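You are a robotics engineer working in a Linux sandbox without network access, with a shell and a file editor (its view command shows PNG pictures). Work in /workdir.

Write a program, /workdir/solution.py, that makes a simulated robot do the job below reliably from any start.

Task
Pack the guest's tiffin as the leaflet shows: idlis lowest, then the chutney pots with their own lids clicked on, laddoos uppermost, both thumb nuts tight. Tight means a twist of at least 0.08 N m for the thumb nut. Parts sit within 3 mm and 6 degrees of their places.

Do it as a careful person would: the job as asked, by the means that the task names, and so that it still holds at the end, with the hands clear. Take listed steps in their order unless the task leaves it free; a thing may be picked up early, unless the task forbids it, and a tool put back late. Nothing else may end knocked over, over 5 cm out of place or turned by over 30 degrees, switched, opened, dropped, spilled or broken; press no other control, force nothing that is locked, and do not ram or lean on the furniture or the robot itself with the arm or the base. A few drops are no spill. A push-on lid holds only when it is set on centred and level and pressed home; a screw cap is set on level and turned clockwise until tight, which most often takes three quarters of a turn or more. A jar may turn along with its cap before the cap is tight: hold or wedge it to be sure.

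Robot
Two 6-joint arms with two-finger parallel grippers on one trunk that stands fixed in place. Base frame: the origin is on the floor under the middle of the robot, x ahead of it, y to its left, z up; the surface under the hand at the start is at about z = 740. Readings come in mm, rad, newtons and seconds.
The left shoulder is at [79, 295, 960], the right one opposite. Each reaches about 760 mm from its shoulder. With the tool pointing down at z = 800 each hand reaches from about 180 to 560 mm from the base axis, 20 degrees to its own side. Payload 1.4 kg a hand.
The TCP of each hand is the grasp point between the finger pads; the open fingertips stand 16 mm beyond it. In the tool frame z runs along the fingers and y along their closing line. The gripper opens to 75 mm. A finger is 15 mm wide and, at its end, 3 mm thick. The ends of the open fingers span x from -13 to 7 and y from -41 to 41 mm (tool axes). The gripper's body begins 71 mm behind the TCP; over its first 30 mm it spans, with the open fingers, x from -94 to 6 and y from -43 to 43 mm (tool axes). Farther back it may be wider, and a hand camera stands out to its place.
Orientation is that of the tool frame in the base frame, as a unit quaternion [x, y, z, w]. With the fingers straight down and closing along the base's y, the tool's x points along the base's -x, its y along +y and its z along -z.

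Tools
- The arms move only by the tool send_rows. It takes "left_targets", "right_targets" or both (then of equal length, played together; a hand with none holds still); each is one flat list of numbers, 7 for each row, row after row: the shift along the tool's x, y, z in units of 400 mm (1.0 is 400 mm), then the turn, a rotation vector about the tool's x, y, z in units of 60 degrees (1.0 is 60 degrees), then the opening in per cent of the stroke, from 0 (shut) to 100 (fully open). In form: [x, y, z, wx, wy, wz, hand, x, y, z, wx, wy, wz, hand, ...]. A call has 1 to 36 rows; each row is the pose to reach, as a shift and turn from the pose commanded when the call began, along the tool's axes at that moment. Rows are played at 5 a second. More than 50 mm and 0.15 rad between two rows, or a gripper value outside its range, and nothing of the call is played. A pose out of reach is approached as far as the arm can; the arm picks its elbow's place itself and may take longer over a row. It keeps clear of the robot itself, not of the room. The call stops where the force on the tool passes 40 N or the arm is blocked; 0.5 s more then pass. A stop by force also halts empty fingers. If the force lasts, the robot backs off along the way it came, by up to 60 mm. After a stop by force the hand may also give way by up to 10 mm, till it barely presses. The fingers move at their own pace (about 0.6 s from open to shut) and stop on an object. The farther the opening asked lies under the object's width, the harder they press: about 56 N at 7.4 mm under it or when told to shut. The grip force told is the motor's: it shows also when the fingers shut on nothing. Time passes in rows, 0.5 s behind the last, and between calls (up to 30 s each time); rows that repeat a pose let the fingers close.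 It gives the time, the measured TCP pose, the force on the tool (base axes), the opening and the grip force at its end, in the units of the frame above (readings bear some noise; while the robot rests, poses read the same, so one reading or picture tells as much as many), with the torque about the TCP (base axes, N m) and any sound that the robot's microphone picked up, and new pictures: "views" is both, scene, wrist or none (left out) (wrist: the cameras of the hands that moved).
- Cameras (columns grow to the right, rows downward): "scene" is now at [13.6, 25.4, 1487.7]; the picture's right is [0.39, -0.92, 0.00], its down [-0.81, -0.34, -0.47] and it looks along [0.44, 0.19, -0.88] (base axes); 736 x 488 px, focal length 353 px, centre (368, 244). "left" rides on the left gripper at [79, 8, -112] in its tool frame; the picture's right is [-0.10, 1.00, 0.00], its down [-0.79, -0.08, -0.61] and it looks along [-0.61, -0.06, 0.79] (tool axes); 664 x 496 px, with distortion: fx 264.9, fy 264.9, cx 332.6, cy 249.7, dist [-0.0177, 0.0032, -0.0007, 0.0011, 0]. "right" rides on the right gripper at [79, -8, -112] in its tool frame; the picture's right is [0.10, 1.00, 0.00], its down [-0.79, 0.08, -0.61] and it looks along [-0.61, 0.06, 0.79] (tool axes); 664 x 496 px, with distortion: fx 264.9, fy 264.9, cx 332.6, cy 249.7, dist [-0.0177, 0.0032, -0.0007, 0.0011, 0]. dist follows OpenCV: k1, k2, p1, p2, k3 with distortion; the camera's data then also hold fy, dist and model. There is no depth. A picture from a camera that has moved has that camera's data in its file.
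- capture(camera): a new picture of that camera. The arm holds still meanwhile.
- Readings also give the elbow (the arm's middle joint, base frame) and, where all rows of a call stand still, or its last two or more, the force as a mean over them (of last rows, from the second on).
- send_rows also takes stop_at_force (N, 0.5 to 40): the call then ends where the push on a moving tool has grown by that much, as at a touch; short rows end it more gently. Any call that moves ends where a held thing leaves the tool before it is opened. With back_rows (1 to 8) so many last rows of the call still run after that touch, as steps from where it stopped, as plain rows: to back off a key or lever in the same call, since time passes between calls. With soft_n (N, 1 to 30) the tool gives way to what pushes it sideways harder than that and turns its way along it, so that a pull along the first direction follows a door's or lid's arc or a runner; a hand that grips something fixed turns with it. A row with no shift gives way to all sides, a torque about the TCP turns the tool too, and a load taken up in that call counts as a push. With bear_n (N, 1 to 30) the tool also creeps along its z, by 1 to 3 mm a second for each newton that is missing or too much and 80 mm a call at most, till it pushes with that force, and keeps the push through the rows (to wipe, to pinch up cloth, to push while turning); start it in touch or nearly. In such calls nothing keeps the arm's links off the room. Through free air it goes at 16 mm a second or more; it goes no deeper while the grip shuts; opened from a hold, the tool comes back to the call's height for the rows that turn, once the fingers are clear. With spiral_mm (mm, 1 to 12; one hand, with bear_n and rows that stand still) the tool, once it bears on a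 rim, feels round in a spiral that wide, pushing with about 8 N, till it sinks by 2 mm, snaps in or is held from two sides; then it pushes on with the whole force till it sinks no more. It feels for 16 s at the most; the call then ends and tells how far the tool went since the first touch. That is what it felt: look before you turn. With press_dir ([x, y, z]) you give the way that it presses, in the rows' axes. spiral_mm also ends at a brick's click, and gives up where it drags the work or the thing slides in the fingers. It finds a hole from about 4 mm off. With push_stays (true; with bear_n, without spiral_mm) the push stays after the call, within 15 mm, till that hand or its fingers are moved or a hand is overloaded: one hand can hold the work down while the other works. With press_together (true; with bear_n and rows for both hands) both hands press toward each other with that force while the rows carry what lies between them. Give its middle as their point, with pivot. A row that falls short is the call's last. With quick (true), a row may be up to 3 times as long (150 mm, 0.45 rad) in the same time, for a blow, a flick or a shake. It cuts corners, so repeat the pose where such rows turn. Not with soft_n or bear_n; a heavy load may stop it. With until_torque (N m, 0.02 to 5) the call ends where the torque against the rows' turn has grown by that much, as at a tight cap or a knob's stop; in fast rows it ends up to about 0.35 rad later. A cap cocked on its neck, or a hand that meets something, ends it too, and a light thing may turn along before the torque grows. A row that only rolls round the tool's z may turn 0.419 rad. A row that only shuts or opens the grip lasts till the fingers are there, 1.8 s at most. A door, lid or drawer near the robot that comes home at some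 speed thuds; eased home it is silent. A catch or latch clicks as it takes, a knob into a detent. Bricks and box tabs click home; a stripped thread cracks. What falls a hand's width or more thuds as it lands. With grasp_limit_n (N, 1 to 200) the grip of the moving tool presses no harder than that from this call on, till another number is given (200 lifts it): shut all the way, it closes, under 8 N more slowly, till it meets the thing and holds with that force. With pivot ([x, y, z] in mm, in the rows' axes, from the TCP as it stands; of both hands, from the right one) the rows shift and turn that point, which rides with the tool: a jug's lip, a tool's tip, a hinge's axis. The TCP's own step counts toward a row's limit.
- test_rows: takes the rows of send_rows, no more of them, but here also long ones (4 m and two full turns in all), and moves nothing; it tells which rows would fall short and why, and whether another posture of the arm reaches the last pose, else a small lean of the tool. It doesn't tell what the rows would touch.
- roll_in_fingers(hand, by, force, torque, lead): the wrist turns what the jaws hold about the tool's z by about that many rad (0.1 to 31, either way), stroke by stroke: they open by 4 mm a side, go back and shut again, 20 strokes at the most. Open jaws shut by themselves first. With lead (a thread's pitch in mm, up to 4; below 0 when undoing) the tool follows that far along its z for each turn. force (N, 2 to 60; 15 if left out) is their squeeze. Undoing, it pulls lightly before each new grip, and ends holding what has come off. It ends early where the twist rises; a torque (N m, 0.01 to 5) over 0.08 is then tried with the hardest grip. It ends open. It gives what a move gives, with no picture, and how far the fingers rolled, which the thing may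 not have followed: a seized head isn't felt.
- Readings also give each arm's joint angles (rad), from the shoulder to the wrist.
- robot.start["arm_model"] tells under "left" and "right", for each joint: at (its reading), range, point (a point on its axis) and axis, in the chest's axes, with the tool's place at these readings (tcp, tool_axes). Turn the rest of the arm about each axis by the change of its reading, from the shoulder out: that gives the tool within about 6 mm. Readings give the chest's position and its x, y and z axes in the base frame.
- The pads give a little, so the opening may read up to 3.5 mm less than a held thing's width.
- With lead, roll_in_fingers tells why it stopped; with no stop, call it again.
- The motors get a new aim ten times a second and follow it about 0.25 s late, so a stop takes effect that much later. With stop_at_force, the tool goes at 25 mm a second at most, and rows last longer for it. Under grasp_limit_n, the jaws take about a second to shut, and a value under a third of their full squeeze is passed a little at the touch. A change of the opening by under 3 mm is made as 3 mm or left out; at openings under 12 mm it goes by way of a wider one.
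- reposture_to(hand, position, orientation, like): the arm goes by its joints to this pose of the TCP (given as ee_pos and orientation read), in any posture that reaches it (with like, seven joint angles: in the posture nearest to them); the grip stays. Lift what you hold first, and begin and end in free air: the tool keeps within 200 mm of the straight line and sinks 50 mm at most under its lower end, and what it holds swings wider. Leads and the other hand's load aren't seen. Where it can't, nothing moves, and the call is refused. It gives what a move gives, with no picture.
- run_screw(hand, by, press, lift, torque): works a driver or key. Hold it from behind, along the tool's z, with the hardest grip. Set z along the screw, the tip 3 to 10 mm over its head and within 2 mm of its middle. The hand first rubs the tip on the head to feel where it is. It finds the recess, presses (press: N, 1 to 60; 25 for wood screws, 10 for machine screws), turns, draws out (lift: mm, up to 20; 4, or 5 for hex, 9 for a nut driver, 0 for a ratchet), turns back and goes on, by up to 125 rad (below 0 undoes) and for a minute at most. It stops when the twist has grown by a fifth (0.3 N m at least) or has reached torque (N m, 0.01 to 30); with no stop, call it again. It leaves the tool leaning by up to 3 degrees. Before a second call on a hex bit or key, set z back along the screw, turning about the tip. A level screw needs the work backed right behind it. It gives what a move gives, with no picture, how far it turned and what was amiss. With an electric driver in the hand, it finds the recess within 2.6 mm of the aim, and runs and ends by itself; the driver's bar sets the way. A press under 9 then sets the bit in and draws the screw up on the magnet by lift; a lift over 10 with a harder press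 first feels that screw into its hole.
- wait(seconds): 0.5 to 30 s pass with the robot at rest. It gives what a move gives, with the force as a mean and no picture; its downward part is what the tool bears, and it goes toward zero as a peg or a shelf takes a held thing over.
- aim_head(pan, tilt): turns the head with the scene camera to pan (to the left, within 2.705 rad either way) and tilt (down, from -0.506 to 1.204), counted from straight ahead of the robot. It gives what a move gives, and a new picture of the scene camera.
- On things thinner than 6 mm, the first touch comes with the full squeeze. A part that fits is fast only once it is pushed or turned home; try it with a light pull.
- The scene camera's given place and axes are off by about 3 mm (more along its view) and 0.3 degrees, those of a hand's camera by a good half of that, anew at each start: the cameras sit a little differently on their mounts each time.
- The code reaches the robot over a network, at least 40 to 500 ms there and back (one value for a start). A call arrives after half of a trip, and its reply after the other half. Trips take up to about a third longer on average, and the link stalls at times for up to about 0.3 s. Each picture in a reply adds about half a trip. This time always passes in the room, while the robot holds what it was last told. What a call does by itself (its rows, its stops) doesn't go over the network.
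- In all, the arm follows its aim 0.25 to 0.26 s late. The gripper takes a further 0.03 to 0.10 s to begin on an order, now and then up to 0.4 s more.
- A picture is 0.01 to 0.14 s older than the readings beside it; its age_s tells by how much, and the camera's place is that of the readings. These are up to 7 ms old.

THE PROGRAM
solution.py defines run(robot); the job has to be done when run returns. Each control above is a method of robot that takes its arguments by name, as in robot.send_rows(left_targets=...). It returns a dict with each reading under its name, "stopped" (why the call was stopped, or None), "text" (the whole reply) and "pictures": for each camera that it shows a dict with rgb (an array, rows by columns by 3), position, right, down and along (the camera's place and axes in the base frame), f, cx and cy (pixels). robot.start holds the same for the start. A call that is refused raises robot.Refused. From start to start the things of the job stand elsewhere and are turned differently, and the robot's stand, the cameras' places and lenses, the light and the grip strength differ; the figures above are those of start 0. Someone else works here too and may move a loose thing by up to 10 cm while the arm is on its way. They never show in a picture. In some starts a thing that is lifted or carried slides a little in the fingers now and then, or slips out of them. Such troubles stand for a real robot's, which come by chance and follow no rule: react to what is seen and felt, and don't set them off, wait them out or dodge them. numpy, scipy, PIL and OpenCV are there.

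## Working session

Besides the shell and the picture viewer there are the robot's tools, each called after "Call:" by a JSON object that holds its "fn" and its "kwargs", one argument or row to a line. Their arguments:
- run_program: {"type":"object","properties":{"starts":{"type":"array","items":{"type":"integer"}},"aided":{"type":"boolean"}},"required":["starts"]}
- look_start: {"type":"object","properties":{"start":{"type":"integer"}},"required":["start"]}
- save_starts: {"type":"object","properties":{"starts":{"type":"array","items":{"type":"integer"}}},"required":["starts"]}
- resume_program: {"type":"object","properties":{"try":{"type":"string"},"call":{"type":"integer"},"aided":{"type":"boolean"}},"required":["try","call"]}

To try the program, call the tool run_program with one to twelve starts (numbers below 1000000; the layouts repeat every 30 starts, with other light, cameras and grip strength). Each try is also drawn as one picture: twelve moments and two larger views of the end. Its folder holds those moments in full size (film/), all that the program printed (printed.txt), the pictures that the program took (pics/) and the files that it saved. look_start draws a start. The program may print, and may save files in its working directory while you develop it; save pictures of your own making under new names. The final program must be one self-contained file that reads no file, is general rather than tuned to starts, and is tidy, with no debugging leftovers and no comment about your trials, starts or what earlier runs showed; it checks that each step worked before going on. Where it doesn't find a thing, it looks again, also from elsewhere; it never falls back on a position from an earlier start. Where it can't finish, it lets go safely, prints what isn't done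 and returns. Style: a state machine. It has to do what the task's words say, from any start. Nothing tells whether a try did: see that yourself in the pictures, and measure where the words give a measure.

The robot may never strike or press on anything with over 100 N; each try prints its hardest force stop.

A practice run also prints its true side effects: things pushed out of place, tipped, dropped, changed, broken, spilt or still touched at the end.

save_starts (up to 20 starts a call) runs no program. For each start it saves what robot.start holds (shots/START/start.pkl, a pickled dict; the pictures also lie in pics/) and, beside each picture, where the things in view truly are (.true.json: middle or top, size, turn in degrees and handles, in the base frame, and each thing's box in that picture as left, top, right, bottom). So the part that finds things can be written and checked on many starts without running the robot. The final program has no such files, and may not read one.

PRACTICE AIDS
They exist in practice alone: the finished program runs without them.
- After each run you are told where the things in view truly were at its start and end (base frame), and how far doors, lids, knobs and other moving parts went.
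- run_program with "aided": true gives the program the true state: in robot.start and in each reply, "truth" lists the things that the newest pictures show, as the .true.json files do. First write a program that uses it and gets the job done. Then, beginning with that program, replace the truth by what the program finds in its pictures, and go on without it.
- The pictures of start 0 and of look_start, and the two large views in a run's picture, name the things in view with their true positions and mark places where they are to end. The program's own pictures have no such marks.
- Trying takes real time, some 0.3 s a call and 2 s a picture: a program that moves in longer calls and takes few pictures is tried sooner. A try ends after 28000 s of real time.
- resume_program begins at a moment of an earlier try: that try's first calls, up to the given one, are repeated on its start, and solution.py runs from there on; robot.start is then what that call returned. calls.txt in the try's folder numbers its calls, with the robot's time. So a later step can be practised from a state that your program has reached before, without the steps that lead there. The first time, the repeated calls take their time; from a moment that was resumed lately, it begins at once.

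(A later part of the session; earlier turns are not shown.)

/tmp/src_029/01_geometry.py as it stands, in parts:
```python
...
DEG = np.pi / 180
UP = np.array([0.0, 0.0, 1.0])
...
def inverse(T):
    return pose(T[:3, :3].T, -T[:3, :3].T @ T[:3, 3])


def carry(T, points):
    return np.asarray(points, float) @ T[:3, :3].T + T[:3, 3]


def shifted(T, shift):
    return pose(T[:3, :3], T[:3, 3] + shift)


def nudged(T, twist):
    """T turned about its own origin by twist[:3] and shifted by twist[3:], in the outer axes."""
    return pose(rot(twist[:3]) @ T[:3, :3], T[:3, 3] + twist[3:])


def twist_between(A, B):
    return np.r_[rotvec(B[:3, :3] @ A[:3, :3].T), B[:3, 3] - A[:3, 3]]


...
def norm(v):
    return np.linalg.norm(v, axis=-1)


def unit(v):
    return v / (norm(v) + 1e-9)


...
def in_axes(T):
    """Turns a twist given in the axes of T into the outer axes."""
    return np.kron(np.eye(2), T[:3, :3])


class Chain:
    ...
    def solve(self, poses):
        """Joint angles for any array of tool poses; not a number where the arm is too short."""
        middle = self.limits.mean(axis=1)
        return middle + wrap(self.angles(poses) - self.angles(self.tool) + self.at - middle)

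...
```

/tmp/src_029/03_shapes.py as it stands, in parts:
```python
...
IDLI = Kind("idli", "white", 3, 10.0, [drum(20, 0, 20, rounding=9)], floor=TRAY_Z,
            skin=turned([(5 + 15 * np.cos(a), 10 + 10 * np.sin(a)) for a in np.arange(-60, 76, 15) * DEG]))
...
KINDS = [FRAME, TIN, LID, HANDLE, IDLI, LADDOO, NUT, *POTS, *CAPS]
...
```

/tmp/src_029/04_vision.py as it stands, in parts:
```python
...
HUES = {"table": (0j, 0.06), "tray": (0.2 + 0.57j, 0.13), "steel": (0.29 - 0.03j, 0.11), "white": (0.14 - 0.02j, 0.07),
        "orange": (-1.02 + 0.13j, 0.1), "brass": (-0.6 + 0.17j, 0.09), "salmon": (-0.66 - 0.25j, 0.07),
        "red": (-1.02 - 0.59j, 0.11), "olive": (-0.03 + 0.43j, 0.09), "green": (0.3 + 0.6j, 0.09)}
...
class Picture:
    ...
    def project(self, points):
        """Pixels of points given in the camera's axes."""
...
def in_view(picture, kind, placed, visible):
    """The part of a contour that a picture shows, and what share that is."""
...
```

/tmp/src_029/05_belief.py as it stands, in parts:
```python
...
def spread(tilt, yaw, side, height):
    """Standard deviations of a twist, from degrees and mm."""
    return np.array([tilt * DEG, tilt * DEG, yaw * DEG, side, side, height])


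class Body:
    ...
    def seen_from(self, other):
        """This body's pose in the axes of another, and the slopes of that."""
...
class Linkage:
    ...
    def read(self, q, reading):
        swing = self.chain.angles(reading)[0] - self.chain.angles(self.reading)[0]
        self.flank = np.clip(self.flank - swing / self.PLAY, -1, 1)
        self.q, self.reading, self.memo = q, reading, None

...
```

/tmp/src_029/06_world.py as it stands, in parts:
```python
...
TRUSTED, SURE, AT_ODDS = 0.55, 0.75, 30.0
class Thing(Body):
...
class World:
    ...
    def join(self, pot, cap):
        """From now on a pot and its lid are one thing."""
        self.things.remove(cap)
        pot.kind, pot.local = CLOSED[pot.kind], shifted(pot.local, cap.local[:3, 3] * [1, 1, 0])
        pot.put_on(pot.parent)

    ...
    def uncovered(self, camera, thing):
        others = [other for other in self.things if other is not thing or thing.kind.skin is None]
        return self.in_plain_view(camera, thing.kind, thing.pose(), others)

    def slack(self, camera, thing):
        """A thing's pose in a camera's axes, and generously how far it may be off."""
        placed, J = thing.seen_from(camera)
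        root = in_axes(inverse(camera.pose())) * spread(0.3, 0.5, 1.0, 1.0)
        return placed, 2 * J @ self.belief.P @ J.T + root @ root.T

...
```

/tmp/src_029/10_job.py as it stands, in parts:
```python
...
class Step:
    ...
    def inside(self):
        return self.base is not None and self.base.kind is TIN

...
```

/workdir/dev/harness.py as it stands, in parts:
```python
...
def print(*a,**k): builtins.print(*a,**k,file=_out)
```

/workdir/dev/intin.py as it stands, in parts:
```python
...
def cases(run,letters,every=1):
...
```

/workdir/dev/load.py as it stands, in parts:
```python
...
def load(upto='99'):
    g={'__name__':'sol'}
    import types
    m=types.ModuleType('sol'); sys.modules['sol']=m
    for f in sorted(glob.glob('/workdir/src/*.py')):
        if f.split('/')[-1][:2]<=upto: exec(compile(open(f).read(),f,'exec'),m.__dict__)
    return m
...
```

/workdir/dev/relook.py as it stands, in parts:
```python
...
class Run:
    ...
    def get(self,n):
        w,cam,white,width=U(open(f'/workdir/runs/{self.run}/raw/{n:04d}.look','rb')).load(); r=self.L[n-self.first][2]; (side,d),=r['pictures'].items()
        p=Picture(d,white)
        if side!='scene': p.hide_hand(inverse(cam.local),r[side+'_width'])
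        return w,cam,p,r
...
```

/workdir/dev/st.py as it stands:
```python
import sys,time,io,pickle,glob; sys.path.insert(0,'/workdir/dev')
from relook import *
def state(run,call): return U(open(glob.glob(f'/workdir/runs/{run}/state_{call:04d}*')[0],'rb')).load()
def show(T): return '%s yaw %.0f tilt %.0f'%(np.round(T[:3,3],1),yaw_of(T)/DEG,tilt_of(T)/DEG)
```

```bash
cd /workdir && for r in 62 64 69 88; do echo "-- $r"; awk '/== tighten/{printf "\nT%s:", $5} /stroke/{printf " %s%s", $2, ($3=="True"?"!("$5")":"")}' runs/029_start$r/out.txt; done; echo; python3 - <<'E'
import pickle,re
for s in (62,64,69,88):
    L=pickle.load(open(f'/workdir/runs/029_start{s}/log.pkl','rb')); t=open(f'/workdir/runs/029_start{s}/out.txt').read()
    m=[(int(a),b) for a,b in re.findall(r'#(\d+) == (\w+)',t)]+[(len(L)-1,'end')]; D={}
    for (a,n),(b,_) in zip(m,m[1:]): D[n]=D.get(n,0)+L[b][2]['clock']-L[a][2]['clock']
    print(s,{k:round(v) for k,v in D.items()},'pictures',sum(bool(r.get('pictures')) for _,_,r in L))
L=pickle.load(open(f'/workdir/runs/029_start69/log.pkl','rb'))
for n in range(850,864): k=L[n][1]; print(n,round(L[n][2]['clock']-L[n-1][2]['clock'],1),len(k.get('left_targets',k.get('right_targets',[])))//7,{a:b for a,b in k.items() if 'targets' not in a})
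E
```

```text
-- 62

T17: 129 130 129 129 129 130 129 129 130 129 129 130 129 129 129 130 93!(6.01) 5!(6.02)
T18: 109 109 109 109 109 109 109 109 110 109 109 109 109 110 109 110 109 109 109 87!(6.00) 2!(6.01)
T17: 19!(6.08) 4!(6.09)-- 64

T17: 179 179 180 179 179 179 179 180 179 180 179 178 6!(5.99) 2!(5.99)
T18: 140 140 140 140 140 140 140 140 140 140 140 140 140 140 140 90!(6.09) 1!(6.09)
T17: 4!(6.00) 4!(6.01)-- 69

T17: 170 169 170 169 169 170 169 170 169 169 169 169 134!(6.02) 14!(6.06)
T18: 160 160 160 160 160 160 160 160 160 160 160 160 160 104!(6.07) 13!(6.10)
T17: 12!(6.09) 14!(6.13)-- 88

T17: 170 171 170 170 171 171 170 170 171 171 170 171 135!(6.06) 17!(6.10)
T18: 120 120 120 120 120 119 120 119 119 119 119 120 119 120 120 119 120 116!(5.97) 2!(5.97)
T17: 22!(6.17) 20!(6.22)
62 {'survey': 75, 'choose': 0, 'fetch': 685, 'set_aside': 116, 'put_in': 694, 'check': 142, 'recover': 8, 'drag': 32, 'tighten': 658, 'finish': 6} pictures 325
64 {'survey': 88, 'choose': 0, 'fetch': 813, 'set_aside': 119, 'recover': 10, 'put_in': 936, 'check': 178, 'tighten': 721, 'finish': 10} pictures 309
69 {'survey': 78, 'choose': 0, 'fetch': 657, 'set_aside': 106, 'put_in': 668, 'check': 135, 'tighten': 631, 'finish': 7} pictures 275
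88 {'survey': 85, 'choose': 0, 'fetch': 727, 'set_aside': 55, 'put_in': 937, 'check': 185, 'tighten': 792, 'finish': 7} pictures 309
850 1.7 2 {'grasp_limit_n': 24}
851 10.6 25 {'until_torque': 0.15}
852 1.3 2 {'grasp_limit_n': 200}
853 5.9 25 {}
854 0.9 1 {'views': 'wrist'}
855 1.8 3 {}
856 1.3 3 {}
857 1.7 2 {'grasp_limit_n': 24}
858 10.2 25 {'until_torque': 0.15}
859 1.3 2 {'grasp_limit_n': 200}
860 5.8 25 {}
861 0.9 1 {'views': 'wrist'}
862 1.9 3 {}
863 1.5 3 {}
```

```bash
cd /workdir/dev && export OMP_NUM_THREADS=1 && cat > /tmp/t8.py <<'E'
# cache crops of idlis in tins with their true pose in the camera
import sys,copy; sys.path.insert(0,'/workdir/dev')
from intin import *
out=[]
for run in sys.argv[2:]:
    for n,w,cam,p,th in cases('029_start'+run,'i',1):
        Z=th.seen_from(cam)[0]; uv=p.project(carry(Z,[0,0,10.])); R=int(p.focal[0]*42/Z[2,3]); x0,y0=np.clip(uv.astype(int)-R,0,None); x1,y1=np.minimum(uv.astype(int)+R,p.size)
        q=copy.copy(p)
        for a in ('rgb','colours','light','hidden'): setattr(q,a,getattr(p,a)[y0:y1,x0:x1].copy())
        q.middle=p.middle-[x0,y0]; q.size=np.array([x1-x0,y1-y0]); q.rgb=q.rgb.astype(np.uint8)
        vis=w.uncovered(cam,th); seen=in_view(p,IDLI,Z,vis)[3]
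        if seen<0.45: continue
        others=[(t.kind,t.pose()) for t in w.things if t is not th and norm(t.pose()[:2,3]-th.pose()[:2,3])<90]
        out.append(dict(run=run,n=n,p=q,Z=Z,lens=cam.pose(),seen=seen,others=[(k.name,T) for k,T in others],tin=th.parent.pose(),slant=np.arccos(unit(cam.pose()[:3,3]-th.pose()[:3,3]-10*UP)[2])/DEG))
pickle.dump(out,open(sys.argv[1],'wb')); print(len(out))
E
(python3 /tmp/t8.py /tmp/ia.pkl 62 64 65 69 73 76 88 78 & python3 /tmp/t8.py /tmp/ib.pkl 77 84 85 87; wait); ls -la /tmp/i[ab].pkl
cat > idl.py <<'E'
from st import *
import copy
C=[c for f in 'ab' for c in pickle.load(open(f'/tmp/i{f}.pkl','rb'))]
KN={k.name:k for k in KINDS}
class O:
    hides=Thing.hides
    def __init__(s,k,T): s.kind,s.T=KN[k],T
    def pose(s): return s.T
def visible(c):
    os=[O(*o) for o in c['others']]
    return lambda P: ~np.any([np.zeros(len(P),bool)]+[o.hides(c['lens'][:3,3],carry(c['lens'],P)) for o in os],axis=0)
def trial(c,looks,off,p=None,fitter=None,sigma=2.0):
    true=c['Z']; Rc=c['lens'][:3,:3].T; A=in_axes(inverse(c['lens']))
    root=A*spread(0.3,0.5,sigma,0.5); slack=root@root.T; r2=A*spread(0.3,0.5,1,1)
    guess=shifted(true,Rc@off); s=(fitter or fit)(p or c['p'],looks,guess,2*slack+r2@r2.T,visible(c))
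    if not s: return [np.nan]*2+[0,0]
    H=s.root; mis=s.pull-H@twist_between(s.placed,guess); t=slack@H.T@np.linalg.solve(H@slack@H.T+np.eye(len(H)),mis)
    e=Rc.T@(nudged(guess,t)[:3,3]-true[:3,3]); u=unit((carry(c['lens'],true[:3,3])-c['lens'][:3,3])*[1,1,0])
    return [e@u,e@np.cross(UP,u),s.support,s.seen]
OFF=np.c_[np.random.default_rng(0).normal(0,1.5,(len(C),2)),np.zeros(len(C))]
def report(name,A,least=TRUSTED):
    A=np.array(A,float); seen=np.array([c['seen'] for c in C]); sl=np.array([c['slant'] for c in C]); o=[]
    for tag,m in (('<15',(seen>.75)&(sl<15)),('<28',(seen>.75)&(sl>=15)&(sl<28)),('>28',(seen>.75)&(sl>=28)),('part',seen<=.75)):
        B=A[m]; ok=B[:,2]>least; e=norm(B[ok,:2]); o.append('%s n%d ok%.2f b%+.1f rms%.2f >2:%d >3:%d'%(tag,len(B),ok.mean(),np.median(B[ok,0]),np.sqrt((e**2).mean()),(e>2).sum(),(e>3).sum()))
    print('%-8s'%name,' | '.join(o),flush=True)
E
cat > /tmp/t9.py <<'E'
import sys; sys.path.insert(0,'/workdir/dev')
from idl import *
_c=sol.contrast
def contrast(colour,inside,outside):
    if not colour.startswith('iv'): return _c(colour,inside,outside)
    a,b=inside.mean(-1)+3,outside.mean(-1)+3
    d=(outside[...,2]-outside[...,0])/b-(inside[...,2]-inside[...,0])/a
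    return d*(40+(a+b)/2)+float(colour[2:])*norm(inside-outside)
sol.contrast=contrast
report('old',[trial(c,IDLI,o) for c,o in zip(C,OFF)])
for k in ('iv0.05','iv0.1'):
    sol.HUES[k]=HUES['white']; L=replace(IDLI,colour=k); report(k,[trial(c,L,o) for c,o in zip(C,OFF)])
E
time python3 /tmp/t9.py
```

```text
278
377
-rw-r--r-- 1 agent agent 62039927 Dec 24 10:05 /tmp/ia.pkl
-rw-r--r-- 1 agent agent 88355283 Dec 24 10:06 /tmp/ib.pkl
old      <15 n64 ok1.00 b+0.0 rms0.72 >2:0 >3:0 | <28 n145 ok0.92 b+0.5 rms2.12 >2:27 >3:23 | >28 n55 ok0.87 b+0.4 rms3.16 >2:18 >3:17 | part n391 ok0.88 b+0.9 rms3.00 >2:138 >3:134
iv0.05   <15 n64 ok0.98 b+0.9 rms1.22 >2:4 >3:0 | <28 n145 ok0.83 b+0.3 rms1.23 >2:10 >3:1 | >28 n55 ok0.89 b-0.1 rms0.98 >2:3 >3:0 | part n391 ok0.75 b+0.7 rms1.82 >2:63 >3:28
iv0.1    <15 n64 ok0.98 b+0.7 rms1.10 >2:1 >3:0 | <28 n145 ok0.91 b+0.4 rms1.24 >2:9 >3:2 | >28 n55 ok0.93 b-0.1 rms0.92 >2:3 >3:0 | part n391 ok0.83 b+0.7 rms2.06 >2:71 >3:49
real	0m37.951s
user	0m37.219s
sys	0m0.673s
```

```bash
cd /workdir && wc -l src/*.py && cat src/03_shapes.py src/04_vision.py
```

```text
   184 src/01_geometry.py
   207 src/03_shapes.py
   328 src/04_vision.py
   183 src/05_belief.py
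   432 src/06_world.py
   403 src/07_planning.py
   173 src/08_arm.py
   295 src/09_skills.py
   328 src/10_job.py
  2533 total
# ------------------------------------------------------------------ the parts
# A part's origin is the middle of its foot; its x axis runs through its holes.

ROD_X, ROD_RADIUS, ROD_TOP = 64.1, 3.0, 165.5
PLATE_RADIUS, PLATE_TOP = 54.7, 4.7
TIN_RADIUS, TIN_TOP, EAR_TOP = 52.3, 45.9, 37.5
EAR_RADIUS, HOLE_RADIUS = 9.4, 4.1
LID_TOP, KNOB_RADIUS, KNOB_TOP = 9.1, 11.0, 25.0
STRIP_TOP, GRIP_Z, GRIP_RADIUS = 4.0, 36.0, 7.0
# Heights at which a part comes to rest, above the foot of the one that bears it.
TIN_SEAT, TIN_PITCH, TIN_FLOOR, CAP_SEAT = 5.4, 40.0, 3.6, 21.5
NUT_SEAT = TIN_SEAT + 3 * TIN_PITCH + KNOB_TOP + STRIP_TOP
NUT_SINKS, LEAD = 4.2, 1.0      # onto its rod before the thread takes, and with each turn
NUT_TURNS = (ROD_TOP - NUT_SINKS - NUT_SEAT) / LEAD
TRAY_Z = TABLE_Z + 4.0
IDLI_RING, POT_RING, LADDOO_RING = 26.0, 23.0, 26.5     # of their places, from the middle of a tin


def arc(x, z, radius, start=0.0, stop=2 * np.pi, spacing=2.0, inward=False):
    """Points, outward normals and tangents (three columns each) of a level arc about (x, 0, z)."""
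    count = max(3, int(abs(stop - start) * radius / spacing))
    angles = start + (stop - start) * (np.arange(count) + 0.5) / count
    out = np.c_[np.cos(angles), np.sin(angles), np.zeros(count)]
    return np.c_[out * radius + [x, 0, z], -out if inward else out, np.cross(UP, out)]


def edges(corners, spacing, facing=UP):
    """The same for straight edges that have the part on their left when seen from `facing`."""
    rows = []
    for a, b in itertools.pairwise(np.array(corners, float)):
        count, along = max(2, int(norm(b - a) / spacing)), (b - a) / norm(b - a)
        points = a + np.outer((np.arange(count) + 0.5) / count, b - a)
        rows.append(np.c_[points, np.tile(np.r_[np.cross(along, facing), along], (count, 1))])
    return np.vstack(rows)


def both_ends(*pieces):
    half = np.vstack(pieces)
    return np.vstack([half, half * np.tile([-1, -1, 1], 3)])


def eared_disc(z, ear_z):
    return both_ends(arc(0, z, TIN_RADIUS, 13 * DEG, 167 * DEG, 4.0),
                     arc(ROD_X, ear_z, EAR_RADIUS, -110 * DEG, 110 * DEG),
                     arc(ROD_X, ear_z, HOLE_RADIUS, inward=True))


def turned(profile):
    """Points all over a solid of revolution, from (radius, height) pairs."""
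    return np.vstack([arc(0, z, radius, spacing=radius / 8)[:, :3] for radius, z in profile])


def drum(radius, low, high, x=0.0, bore=-1e3, rounding=0.0):
    """An upright solid, hollow from `bore` in, of which the parts' bulk is made up."""
    return x, bore, radius, low, high, rounding


def drum_pair(radius, low, high, x=ROD_X):
    return [drum(radius, low, high, x), drum(radius, low, high, -x)]


def skin_of(drums, margin=0.0):
    """Points all over the walls of such solids."""
    return np.vstack([arc(x, z, radius + margin, spacing=min(8.0, radius))[:, :3] for x, _, radius, low, high, _ in drums
                      for z in np.linspace(low, high, 2 + int((high - low) / 12))])


@dataclass(eq=False)
class Kind:
    name: str
    colour: str
    count: int = 1
    face: float = 0.0             # height at which its outline is looked for
    drums: list = None
    outline: np.ndarray = None    # flat parts: the top face's edge
    skin: np.ndarray = None       # round parts: points of the surface
    floor: float = TABLE_Z        # where its foot lies at first

    @property
    def radius(self):
        return max(abs(x) + radius for x, _, radius, *_ in self.drums)

    @property
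    def food(self):
        return self.floor == TRAY_Z

    @property
    def height(self):
        return max(high for *_, high, _ in self.drums)

    def bulk(self):
        return skin_of(self.drums)

    def in_shade(self):
        """How it looks inside a tin, where an upright wall is too dark to show."""
        *_, radius, _, top, rounding = self.drums[0]
        return self if rounding or self.skin is None else replace(self, outline=arc(0, top, radius, spacing=2.5))


FRAME = Kind("frame", "steel", 1, PLATE_TOP,
             [drum(PLATE_RADIUS, 0, PLATE_TOP), *drum_pair(13, 0, PLATE_TOP), *drum_pair(ROD_RADIUS, 0, ROD_TOP)],
             outline=both_ends(arc(0, PLATE_TOP, PLATE_RADIUS, 15 * DEG, 165 * DEG, 4.0),
                               edges([(x, y, PLATE_TOP) for x, y in ((57, -11.3), (74.6, -11.3), (74.6, 11.3), (57, 11.3))], 2.5)))
TIN = Kind("tin", "steel", 3, TIN_TOP,
           [drum(TIN_RADIUS, 0, TIN_TOP, bore=TIN_RADIUS - 3), *drum_pair(EAR_RADIUS, EAR_TOP - 3, EAR_TOP)],
           outline=eared_disc(TIN_TOP, EAR_TOP))
LID = Kind("lid", "steel", 1, LID_TOP,
           [drum(TIN_RADIUS, 0, LID_TOP), drum(KNOB_RADIUS, 0, KNOB_TOP), *drum_pair(EAR_RADIUS, 0, LID_TOP)],
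           outline=eared_disc(LID_TOP, LID_TOP))
HANDLE = Kind("handle", "steel", 1, STRIP_TOP,
              [*(drum(GRIP_RADIUS, 0, GRIP_Z + GRIP_RADIUS, x) for x in range(-16, 17, 8)),
               *drum_pair(4, 0, GRIP_Z + 3, 26), *drum_pair(4, 0, GRIP_Z, 32),
               *(drum(12, 0, STRIP_TOP, x) for x in range(-65, 66, 13))],
              outline=both_ends(edges([(x, y, STRIP_TOP) for x, y in ((-75, -11), (75, -11), (75, 11))], 3.0),
                                arc(ROD_X, STRIP_TOP, 3.8, inward=True)))
IDLI = Kind("idli", "white", 3, 10.0, [drum(20, 0, 20, rounding=9)], floor=TRAY_Z,
            skin=turned([(5 + 15 * np.cos(a), 10 + 10 * np.sin(a)) for a in np.arange(-60, 76, 15) * DEG]))
LADDOO = Kind("laddoo", "orange", 4, 17.0, [drum(16.5, 0, 31, rounding=12)], floor=TRAY_Z,
              skin=turned([(15.8 * np.cos(a), 15.2 + 16 * np.sin(a)) for a in np.arange(-4, 76, 13) * DEG]))
NUT = Kind("thumb nut", "brass", 2, 7.0, [drum(12, 0, 12)],
           skin=turned([(11.3, 0.3), (11.7, 1.4), (11.7, 10.6), (11.2, 11.7)]))
POTS = [Kind(name, colour, 1, 15.0, [drum(18, 0, 28)], skin=turned([(17.2, 1.4), (18.0, 28)]))
        for name, colour in (("green pot", "olive"), ("red pot", "salmon"))]
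CAPS = [Kind(colour + " pot lid", colour, 1, 6.0, [drum(20, 0, 10)], skin=turned([(20.0, 0), (20.0, 10)]))
        for colour in ("green", "red")]
KINDS = [FRAME, TIN, LID, HANDLE, IDLI, LADDOO, NUT, *POTS, *CAPS]
CLOSED = {pot: Kind("closed " + pot.name, cap.colour, 1, CAP_SEAT + cap.face,
                    [drum(cap.radius, CAP_SEAT, CAP_SEAT + cap.height), *pot.drums], skin=cap.skin + CAP_SEAT * UP)
          for pot, cap in zip(POTS, CAPS)}
# From as near as in the hand, a tin's rim shows best by its inner edge.
HELD_TIN = replace(TIN, outline=both_ends(arc(0, 46.3, 49.2, 0, np.pi, 4.0, inward=True),
                                          arc(64.4, EAR_TOP, 9.6, -110 * DEG, 110 * DEG),
                                          arc(64.4, EAR_TOP, 4.25, inward=True)))

# ------------------------------------------------------------------ the hand (tool axes)

STROKE, FINGER_X, FINGER_END = 75.0, 6.3, 15.6
SHUT_TIP = np.array([1.0, 0.0, FINGER_END])
GRIPPER_MIDDLE = np.array([-35.0, 0.0, -100.0])
# Sections through a finger: z, x of its back edge, thickness.
FINGER = np.array([[FINGER_END, -4.7, 2.6], [0, -19, 5.5], [-11, -29, 7.6], [-20, -37.5, 11],
                   [-36, -54, 17], [-47, -90, 22], [-62, -92, 22]])
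# Boxes of the left gripper's body, its motor, the wrist, the camera and its stalk: low and high corner.
HAND_BOXES = np.array([[[-94, -44.5, -101], [6, 44.5, -62]], [[-74, -30, -160], [-14, 30, -101]],
                       [[-84, -40, -280], [2, 40, -160]], [[68, -7, -139], [103, 23, -101]],
                       [[-14, 0, -132], [68, 15, -115]]], float)
PALM = np.array([[-92, -44.5, -62], [6, 44.5, -49]], float)
FOREARM_RADIUS, WRIST_MOTOR_RADIUS = 42.0, 29.5
# The outline that the wrist camera sees of a fully open finger.
FINGER_OUTLINE = edges([(-37.5, 38.7, -20.7), (-28.6, 38.1, -10.6), (-19.1, 37.5, 0.1), (-12.1, 37.3, 7.3),
                        (-4.7, 37.3, 15.5), (5.6, 37.3, 15.5), (6.3, 39.8, 15.6), (6.1, 41.3, 8.3),
                        (6.1, 42.8, -0.1), (6.2, 44.8, -11.2), (6.4, 48.3, -20.5)], 2.5, np.array([-0.6, 0.25, 0.76]))
FINGERS = Kind("fingers", "dark", outline=np.vstack([FINGER_OUTLINE, FINGER_OUTLINE * np.tile([1, -1, 1], 3)]))


def finger_section(z, width):
    """Corners of the cut at z through the finger on the +y side."""
    back, thickness = (np.interp(-z, -FINGER[:, 0], column) for column in FINGER.T[1:])
    return np.array([[back, width / 2, z], [FINGER_X, width / 2, z],
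                     [FINGER_X, width / 2 + thickness, z], [back, width / 2 + thickness, z]])


def along_loop(corners, spacing):
    return edges([*corners, corners[0]], spacing)[:, :3]


@functools.cache
def hand_points(width):
    """Points all over the hand, closest together at the fingertips."""
    cuts = [finger_section(z, width) for z in (FINGER_END, 11, 6, 0, -6, -12, -19, -26, -33, -40, -47, -55)]
    finger = np.vstack([*cuts, *(along_loop(cut, 8.0) for cut in cuts)])
    points = [finger, finger * [1, -1, 1]]
    for (low, high), spacing in zip(HAND_BOXES, (9, 12, 25, 9, 10)):
        grid = np.stack(np.meshgrid(*(np.linspace(a, b, int((b - a) / spacing) + 2) for a, b in zip(low, high))), -1)
        points.append(grid[np.any((grid == low) | (grid == high), axis=-1)])
    return np.vstack(points)


class Shape:
    """An arm's bulk: its hand at one opening, and what that holds."""

    def __init__(self, hand, width, load=None):
        self.chain, self.width = hand.chain, width
        self.mirror = np.array([1, 1 if hand.side == "left" else -1, 1])
        self.points = hand_points(round(width)) * self.mirror
        if load is not None:
            self.points = np.vstack([self.points, carry(load.local, load.kind.bulk)])

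    def distances(self, tool, points):
        """The distances of points in the room from the solid hand, wrist and forearm."""
        local = carry(inverse(tool), points) * self.mirror
        x, y, z = local.T
        back, thickness = (np.interp(-z, -FINGER[:, 0], column) for column in FINGER.T[1:])
        y = np.abs(y) - self.width / 2
        finger = np.maximum([back - x, -y, z - FINGER_END], [x - FINGER_X, y - thickness, FINGER[-1, 0] - z]).T
        beyond = np.array([finger] + [np.maximum(low - local, local - high) for low, high in (*HAND_BOXES, PALM)])
        least = (norm(np.maximum(beyond, 0)) + np.minimum(beyond.max(axis=-1), 0)).min(axis=0)
        if tool[2, 3] - 240 * tool[2, 2] < points[:, 2].max() + 130 and np.isfinite(q := self.chain.solve(tool)).all():
            _, joints, axes = self.chain.frames(q)
            for start, end, radius in ((joints[2], joints[3], FOREARM_RADIUS),
                                       (joints[4], joints[4] + 35 * axes[4], WRIST_MOTOR_RADIUS)):
                least = np.minimum(least, norm(points - np.linspace(start, end, 12)[:, None]).min(axis=0) - radius)
        return least




# ------------------------------------------------------------------ pictures

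# For each colour: its hue (blueness + j greenness, relative to the table) and how far that may be off.
HUES = {"table": (0j, 0.06), "tray": (0.2 + 0.57j, 0.13), "steel": (0.29 - 0.03j, 0.11), "white": (0.14 - 0.02j, 0.07),
        "orange": (-1.02 + 0.13j, 0.1), "brass": (-0.6 + 0.17j, 0.09), "salmon": (-0.66 - 0.25j, 0.07),
        "red": (-1.02 - 0.59j, 0.11), "olive": (-0.03 + 0.43j, 0.09), "green": (0.3 + 0.6j, 0.09)}
# The weights of red, green and blue that make its edges stand out, and that of an edge of any sort.
EDGES = {"dark": (-0.1, -0.1, -0.1, 0), "steel": (-1, 0, 1, 0.1), "white": (0, 0, 0, 0.3),
         "orange": (0.4, 0, -0.4, 0.1), "brass": (0.5, 0, -0.5, 0.1),
         "salmon": (0.6, -0.6, 0, 0.18), "red": (0.6, -0.6, 0, 0.18),
         "olive": (-0.35, 0.7, -0.35, 0.18), "green": (-0.35, 0.7, -0.35, 0.18)}


def sample(image, uv):
    """Bilinear values of an image at points of any array shape."""
    flat = np.asarray(uv, np.float32).reshape(-1, 2)
    padded = np.resize(flat, (-(-len(flat) // 512), 512, 2))
    values = cv2.remap(image, padded, None, cv2.INTER_LINEAR, borderMode=cv2.BORDER_REPLICATE)
    return values.reshape(-1, *image.shape[2:])[:len(flat)].reshape(uv.shape[:-1] + image.shape[2:])


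def step_up(values, low, high):
    return np.clip((values - low) / (high - low), 0, 1)


class Picture:
    """One picture with its lens, its colours relative to the table's, and what the hand hides."""

    def __init__(self, data, white=None):
        self.rgb = np.asarray(data["rgb"], np.float32)
        self.focal = np.array([data["f"], data.get("fy", data["f"])], float)
        self.middle = np.array([data["cx"], data["cy"]], float)
        self.lens = np.array(data.get("dist", np.zeros(5)), float)
        axes = Rotation.from_matrix(np.c_[data["right"], data["down"], data["along"]])
        self.given = pose(axes.as_matrix(), data["position"])
        self.size = np.array(self.rgb.shape[1::-1])
        self.hidden = np.zeros(self.rgb.shape[:2], np.uint8)
        self.white = self.table_colour() if white is None else white
        self.colours = cv2.GaussianBlur(self.rgb, (0, 0), 0.7) / self.white.astype(np.float32)
        self.light = self.colours.mean(axis=2)

    def project(self, points):
        """Pixels of points given in the camera's axes."""
        depth = np.maximum(points[..., 2], 0.3 * norm(points))
        x, y = points[..., 0] / depth, points[..., 1] / depth
        k1, k2, p1, p2, k3 = self.lens
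        r2 = x * x + y * y
        gain = 1 + r2 * (k1 + r2 * (k2 + r2 * k3))
        bent = np.stack([x * gain + 2 * p1 * x * y + p2 * (r2 + 2 * x * x),
                         y * gain + 2 * p2 * x * y + p1 * (r2 + 2 * y * y)], axis=-1)
        return bent * self.focal + self.middle

    def shows(self, uv):
        inside = np.all((uv > 3) & (uv < self.size - 4), axis=-1)
        return inside & (sample(self.hidden, uv) == 0)

    def hide(self, points, margin=4):
        """Marks the convex body around these points (camera axes) as hiding what is behind it."""
        hull = cv2.convexHull(np.round(self.project(points)).astype(np.int32))
        cv2.fillConvexPoly(self.hidden, hull, 255)
        cv2.polylines(self.hidden, [hull], True, 255, 2 * margin + 1)

    def hide_hand(self, tool, width):
        """Marks what the hand hides, given the tool's pose in the camera's axes."""
        for upper, lower in itertools.pairwise(FINGER[:, 0]):
            for side in (1, -1):
                slab = np.vstack([finger_section(upper, width), finger_section(lower, width)])
                self.hide(carry(tool, slab * [1, side, 1]), 2)
        self.hide(carry(tool, list(itertools.product(*HAND_BOXES[0].T))))

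    def table_colour(self):
        """The commonest colour where the table must be, scaled so that the table's light is 100."""
        x, y = np.meshgrid(np.arange(300, 700, 8.0), np.arange(-450, 550, 8.0))
        uv = self.project(carry(inverse(self.given), np.c_[x.ravel(), y.ravel(), np.full(x.size, TABLE_Z)]))
        seen = sample(cv2.GaussianBlur(self.rgb, (0, 0), 1.5), uv[self.shows(uv)])
        seen = seen[(seen.mean(axis=1) > 45) & (seen.max(axis=1) < 250)]
        hues = seen / seen.mean(axis=1, keepdims=True)
        hue, light = np.array([1.02, 1.03, 0.95]), 100.0
        for reach in (0.12, 0.08, 0.05, 0.04, 0.04):
            near = norm(hues - hue) < reach
            if near.sum() > 20:
                hue, light = np.median(hues[near], axis=0), np.median(seen[near].mean(axis=1))
        return hue * light / 100


def contrast(colour, inside, outside):
    """How well a part of this colour shows where its edge runs between these two."""
    *weights, plain = EDGES[colour]
    return np.maximum((inside - outside) @ np.array(weights, np.float32), plain * norm(inside - outside))


def likeness(colours, colour):
    """How far colours (relative to the table's) belong to a class, from 0 to 1."""
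    r, g, b = np.moveaxis(colours, -1, 0)
    light = (r + g + b) / 3 + 3
    if colour == "dark":
        return step_up(light, 62, 48) * step_up(b - r, -6, 0)
    hue, (own, tolerance) = ((b - r) + 1j * (g - (r + b) / 2)) / light, HUES[colour]
    if abs(own) < 0.4:
        return step_up(np.abs(hue - own), 2 * tolerance, tolerance) * step_up(light, *((40, 60) if own else (8, 20)))
    off = (hue - own) * abs(own) / own      # sheen pales a strong colour more than it shifts it
    return step_up(np.hypot(0.4 * off.real, off.imag), 2 * tolerance, tolerance) * step_up(light, 8, 20)


def silhouette(picture, skin, placed):
    """Points of a convex body's edge as seen (part axes), their pixels and the outward normals there."""
    uv = picture.project(carry(placed, skin))
    corners = cv2.convexHull(uv.astype(np.float32), returnPoints=False)[:, 0]
    corners = np.r_[corners, corners[0]]
    length = np.r_[0, np.cumsum(norm(np.diff(uv[corners], axis=0)))]
    stations = np.linspace(0, length[-1], 48, endpoint=False)
    points = np.stack([np.interp(stations, length, column) for column in skin[corners].T], axis=1)
    uv = picture.project(carry(placed, points))
    across = (np.roll(uv, -1, axis=0) - np.roll(uv, 1, axis=0))[:, ::-1] * [1, -1]
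    across *= (np.sign(np.sum(across * (uv - uv.mean(axis=0)), axis=1)) / (norm(across) + 1e-9))[:, None]
    return points, uv, across


def contour(picture, kind, placed):
    """The same for any part: a flat one is known by the outline of its top face."""
    if kind.outline is None:
        return silhouette(picture, kind.skin, placed)
    points, normals, along = np.hsplit(kind.outline, 3)
    uv, ahead, out = (picture.project(carry(placed, p)) for p in (points, points + 0.2 * along, points + 0.2 * normals))
    across = (ahead - uv)[:, ::-1] * [1, -1]
    across *= (np.sign(np.sum(across * (out - uv), axis=1)) / (norm(across) + 1e-9))[:, None]
    return points, uv, across


def find_edges(picture, colour, uv, normals, reach):
    """For each contour point, the offset along its normal at which the colour ends, and if it is clear."""
    offsets = np.arange(-reach - 1, reach + 1.1, 0.5)
    line = uv[:, None] + offsets[:, None] * normals[:, None]
    aside = normals[:, None, ::-1] * [1, -1]
    profile = sum(sample(picture.colours, line + k * aside) for k in (-1, 0, 1)) / 3
    drop = contrast(colour, profile[:, :-2], profile[:, 2:])
    offsets = offsets[1:-1]
    peaks = (drop[:, 1:-1] >= drop[:, :-2]) & (drop[:, 1:-1] >= drop[:, 2:])
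    best = 1 + np.argmax(peaks * drop[:, 1:-1] * np.exp(-0.5 * (offsets[1:-1] / reach) ** 2), axis=1)
    rows = np.arange(len(uv))
    before, top, after = drop[rows, best - 1], drop[rows, best], drop[rows, best + 1]
    found = offsets[best] + 0.25 * np.clip((after - before) / (2 * top - before - after + 1e-6), -1, 1)
    return found, peaks[rows, best - 1] & (top > 0.6 + 0.02 * sample(picture.light, uv))


@dataclass
class Sighting:
    """A part's pose in a camera's axes.  For a twist t away from it the misfit is root @ t - pull."""
    kind: Kind
    placed: np.ndarray
    root: np.ndarray
    pull: np.ndarray
    seen: float         # share of the contour that was in view
    support: float      # share of that which the picture bears out
    fill: float         # how well the colour inside suits
    ends: float         # the support of its ears alone, which tell how it is turned; 0.5 if none show


def in_view(picture, kind, placed, visible):
    """The part of a contour that a picture shows, and what share that is."""
    points, uv, normals = contour(picture, kind, placed)
    shown = picture.shows(uv) & picture.shows(uv + 3 * normals)
    if visible is not None:
        shown &= visible(carry(placed, points))
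    return points[shown], uv[shown], normals[shown], shown.mean()


def seek(picture, contours, origin, slack, tries=300):
    """The twist about `origin`, of covariance `slack`, that lays contours best on the edges of their colours.

    Each contour is a colour, points in the camera's axes and their normals in the picture.
    """
    chance = np.random.default_rng(0)
    firmness, middle, scatter = np.linalg.inv(slack), np.zeros(6), slack
    for count in (3 * tries, tries, tries, tries, tries):
        twists = np.vstack([middle, chance.multivariate_normal(middle, scatter, count, method="eigh")])
        turns = Rotation.from_rotvec(twists[:, :3]).as_matrix().transpose(0, 2, 1)
        drops = []
        for colour, points, normals in contours:
            uv = picture.project((points - origin) @ turns + origin + twists[:, None, 3:])
            span = np.clip(0.3 * norm(uv.std(axis=0)).mean(), 1.5, 5.0) * normals
            drop = contrast(colour, sample(picture.colours, uv - span), sample(picture.colours, uv + span))
            drops.append(np.clip(drop / (sample(picture.light, uv) + 20), -0.12, 0.12) * picture.shows(uv))
        score = np.hstack(drops).mean(axis=1) / 0.12 - 0.006 * np.sum(twists @ firmness * twists, axis=1)
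        best = twists[np.argsort(-score)[:12]]
        middle, scatter = best[0], (best - best[0]).T @ (best - best[0]) / 12 + 0.1 * scatter
    return middle


def fit(picture, kind, guess, slack, visible=None):
    """Fits a part's contour to a picture, starting from its pose `guess` in the camera's axes.

    slack is the covariance of that guess as a twist; visible tells which points nothing hides.
    """
    if guess[2, 3] < 40:
        return None
    points, uv, normals, seen = in_view(picture, kind, guess, visible)
    if len(points) < 12:
        return None
    some = slice(None, None, 1 + len(points) // 50)
    start = seek(picture, [(kind.colour, carry(guess, points[some]), normals[some])], guess[:3, 3], slack, 150)
    placed, firmness = nudged(guess, start), np.linalg.inv(slack)
    for window, tolerance in ((4, 3.0), (3, 2.0), (2, 1.4), (2, 1.2)):
        points, uv, normals, seen = in_view(picture, kind, placed, visible)
        if len(points) < 12:
            return None
        offsets, clear = find_edges(picture, kind.colour, uv, normals, window)
        at = carry(placed, points)
        slopes = np.stack([np.sum((picture.project(at + 0.1 * e) - uv) * normals, axis=1) / 0.1
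                           for e in np.eye(3)], axis=1)
        turns = np.cross(at - placed[:3, 3], slopes)
        if kind.skin is not None:
            turns -= np.outer(turns @ placed[:3, 2], placed[:3, 2])
        J = np.c_[turns, slopes, np.ones(len(at))]
        prior = np.pad(firmness, (0, 1))
        prior[6, 6] = 1 / 0.3 ** 2
        back = np.r_[twist_between(placed, guess), 0]
        step = np.zeros(7)
        for limit in (2 * tolerance, 1.4 * tolerance, tolerance):
            weights = clear * np.clip(1 - ((offsets - J @ step) / limit) ** 2, 0, 1) ** 2 / 0.5 ** 2
            step = np.linalg.solve(J.T @ (J * weights[:, None]) + prior, J.T @ (weights * offsets) + prior @ back)
        placed = nudged(placed, step[:6])
    misfit = offsets - J[:, :6] @ step[:6] - np.clip(step[6], -0.5, 0.5)
    good = clear & (np.abs(misfit) < 0.9)
    if good.sum() < 10:
        return None
    # Errors that all points share (blur, a slightly wrong model) bound what a contour can tell.
    shared = np.c_[0.3 * J[:, 6], 0.15 * normals, 0.5 * DEG * J[:, :3], 0.15 * J[:, 3:6]]
    root_weights = np.sqrt(weights)[:, None]
    A, B = np.c_[J[:, :6], offsets - J[:, :6] @ step[:6]] * root_weights, shared * root_weights
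    normal = A.T @ A - A.T @ B @ np.linalg.solve(B.T @ B + np.eye(B.shape[1]), B.T @ A)
    values, vectors = np.linalg.eigh(normal[:6, :6])
    keep = values > 1e-3
    root = (vectors[:, keep] * np.sqrt(values[keep])).T
    pull = vectors[:, keep].T @ normal[:6, 6] / np.sqrt(values[keep])
    fill = likeness(sample(picture.colours, uv - 2 * normals), kind.colour).mean()
    ends = good[np.abs(points[:, 0]) > PLATE_RADIUS + 1]
    return Sighting(kind, placed, root, pull, seen, good.mean(), fill, ends.mean() if len(ends) > 11 else 0.5)


# The table's plan, in square cells.
CELL = 2.5
PLAN = np.dstack(np.meshgrid(np.arange(140, 860, CELL), np.arange(-600, 820, CELL), indexing="ij"))


def cells(xy):
    """Column and row in the plan."""
    return (xy - PLAN[0, 0])[..., ::-1] / CELL


def plan_view(picture, lens, z):
    """The picture's colours laid out on a level plane, and where that is in view."""
    uv = picture.project(carry(inverse(lens), np.dstack([PLAN, np.full(PLAN.shape[:2], z)])))
    return sample(picture.colours, uv), picture.shows(uv)


def square(size):
    return np.ones((2 * int(size / CELL / 2) + 1,) * 2, np.uint8)


def footprint(kind, placed, xy, margin=0.0):
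    """Which of these places a part covers, seen from above."""
    return np.any([norm(xy - carry(placed, [x, 0, 0])[:2]) < radius + margin for x, _, radius, *_ in kind.drums], axis=0)


@functools.cache
def stencil(kind, yaw):
    """Weighs the inside of a part's edge against its surroundings."""
    span = CELL * np.arange(-int(kind.radius / CELL) - 7, int(kind.radius / CELL) + 8)
    xy, placed = np.dstack(np.meshgrid(span, span, indexing="ij")), pose(rot_z(yaw), np.zeros(3))
    inner, outer = (footprint(kind, placed, xy, high) & ~footprint(kind, placed, xy, low)
                    for low, high in ((-12, -1.5), (4, 11)))
    return (inner / inner.sum() - outer / outer.sum()).astype(np.float32)


def candidates(picture, lens, kind, floor):
    """Poses on a level at which a picture looks like a kind of part, best first."""
    colours, shown = plan_view(picture, lens, floor + kind.face)
    like = np.where(shown, likeness(colours, kind.colour), 0.25).astype(np.float32)
    yaws = np.arange(0, 180, 10) * DEG if kind.skin is None else [0.0]
    scores = np.array([cv2.filter2D(like, -1, stencil(kind, yaw)) for yaw in yaws])
    best = scores.max(axis=0) * shown * (norm(PLAN - lens[:2, 3]) < 1.8 * (lens[2, 3] - floor)) * (PLAN[..., 0] > 160)
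    for _ in range(kind.count + 5):
        at = np.unravel_index(np.argmax(best), best.shape)
        if best[at] < 0.35:
            return
        yield pose(rot_z(yaws[np.argmax(scores[:, at[0], at[1]])]), [*PLAN[at], floor])
        cv2.circle(best, (int(at[1]), int(at[0])), int((15 + kind.radius) / CELL), 0, -1)


def ring_around(picture, kind, placed):
    _, uv, normals = silhouette(picture, kind.skin if kind.outline is None else kind.outline[:, :3], placed)
    return uv + (2 + 5 * picture.focal[0] / placed[2, 3]) * normals


def floor_under(picture, sighting):
    """The height of what a sighted part lies on."""
    around = sample(picture.colours, ring_around(picture, sighting.kind, sighting.placed))
    return TRAY_Z if likeness(around, "tray").mean() > (0.2 if sighting.kind.food else 0.7) else TABLE_Z


def lies_free(picture, kind, placed):
    """How far a part at this pose has table or tray all round it, from 0 to 1."""
    ring = ring_around(picture, kind, placed)
    around = sample(picture.colours, ring)
    ground = np.max([likeness(around, "table"), likeness(around, "tray"), 0.7 * likeness(around, "dark")], axis=0)
    return np.where(picture.shows(ring), ground * (1 - likeness(around, kind.colour)), 0.6).mean()


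def hinted(picture, kind, placed):
    """Whether a round part's colour is where it should be, even if its edges are too faint to tell."""
    uv = contour(picture, kind, placed)[1]
    uv = 0.7 * uv + 0.3 * uv.mean(axis=0)
    return np.sum(picture.shows(uv) * (likeness(sample(picture.colours, uv), kind.colour) - 0.5)) > 0


def merit(picture, sighting):
    """How sure it is, from 0 to 1, that a sighting shows a loose part of its kind."""
    kind, placed = sighting.kind, sighting.placed
    sure = sighting.support * step_up(sighting.fill, 0.1, 0.6) * step_up(lies_free(picture, kind, placed), 0.35, 0.7)
    if kind in (FRAME, LID):
        points = np.vstack([arc(0, kind.face + 2, radius, spacing=radius / 2)[:, :3] for radius in (4, 40)])
        middle, rest = np.split(sample(picture.light, picture.project(carry(placed, points))), 2)
        knob = step_up(np.median(middle) / (np.median(rest) + 1), 0.9, 0.7)
        sure *= min(1.0, 1.15 * knob) if kind is LID else 1 - knob
    return sure * step_up(sighting.seen, 0.45, 0.8)
```

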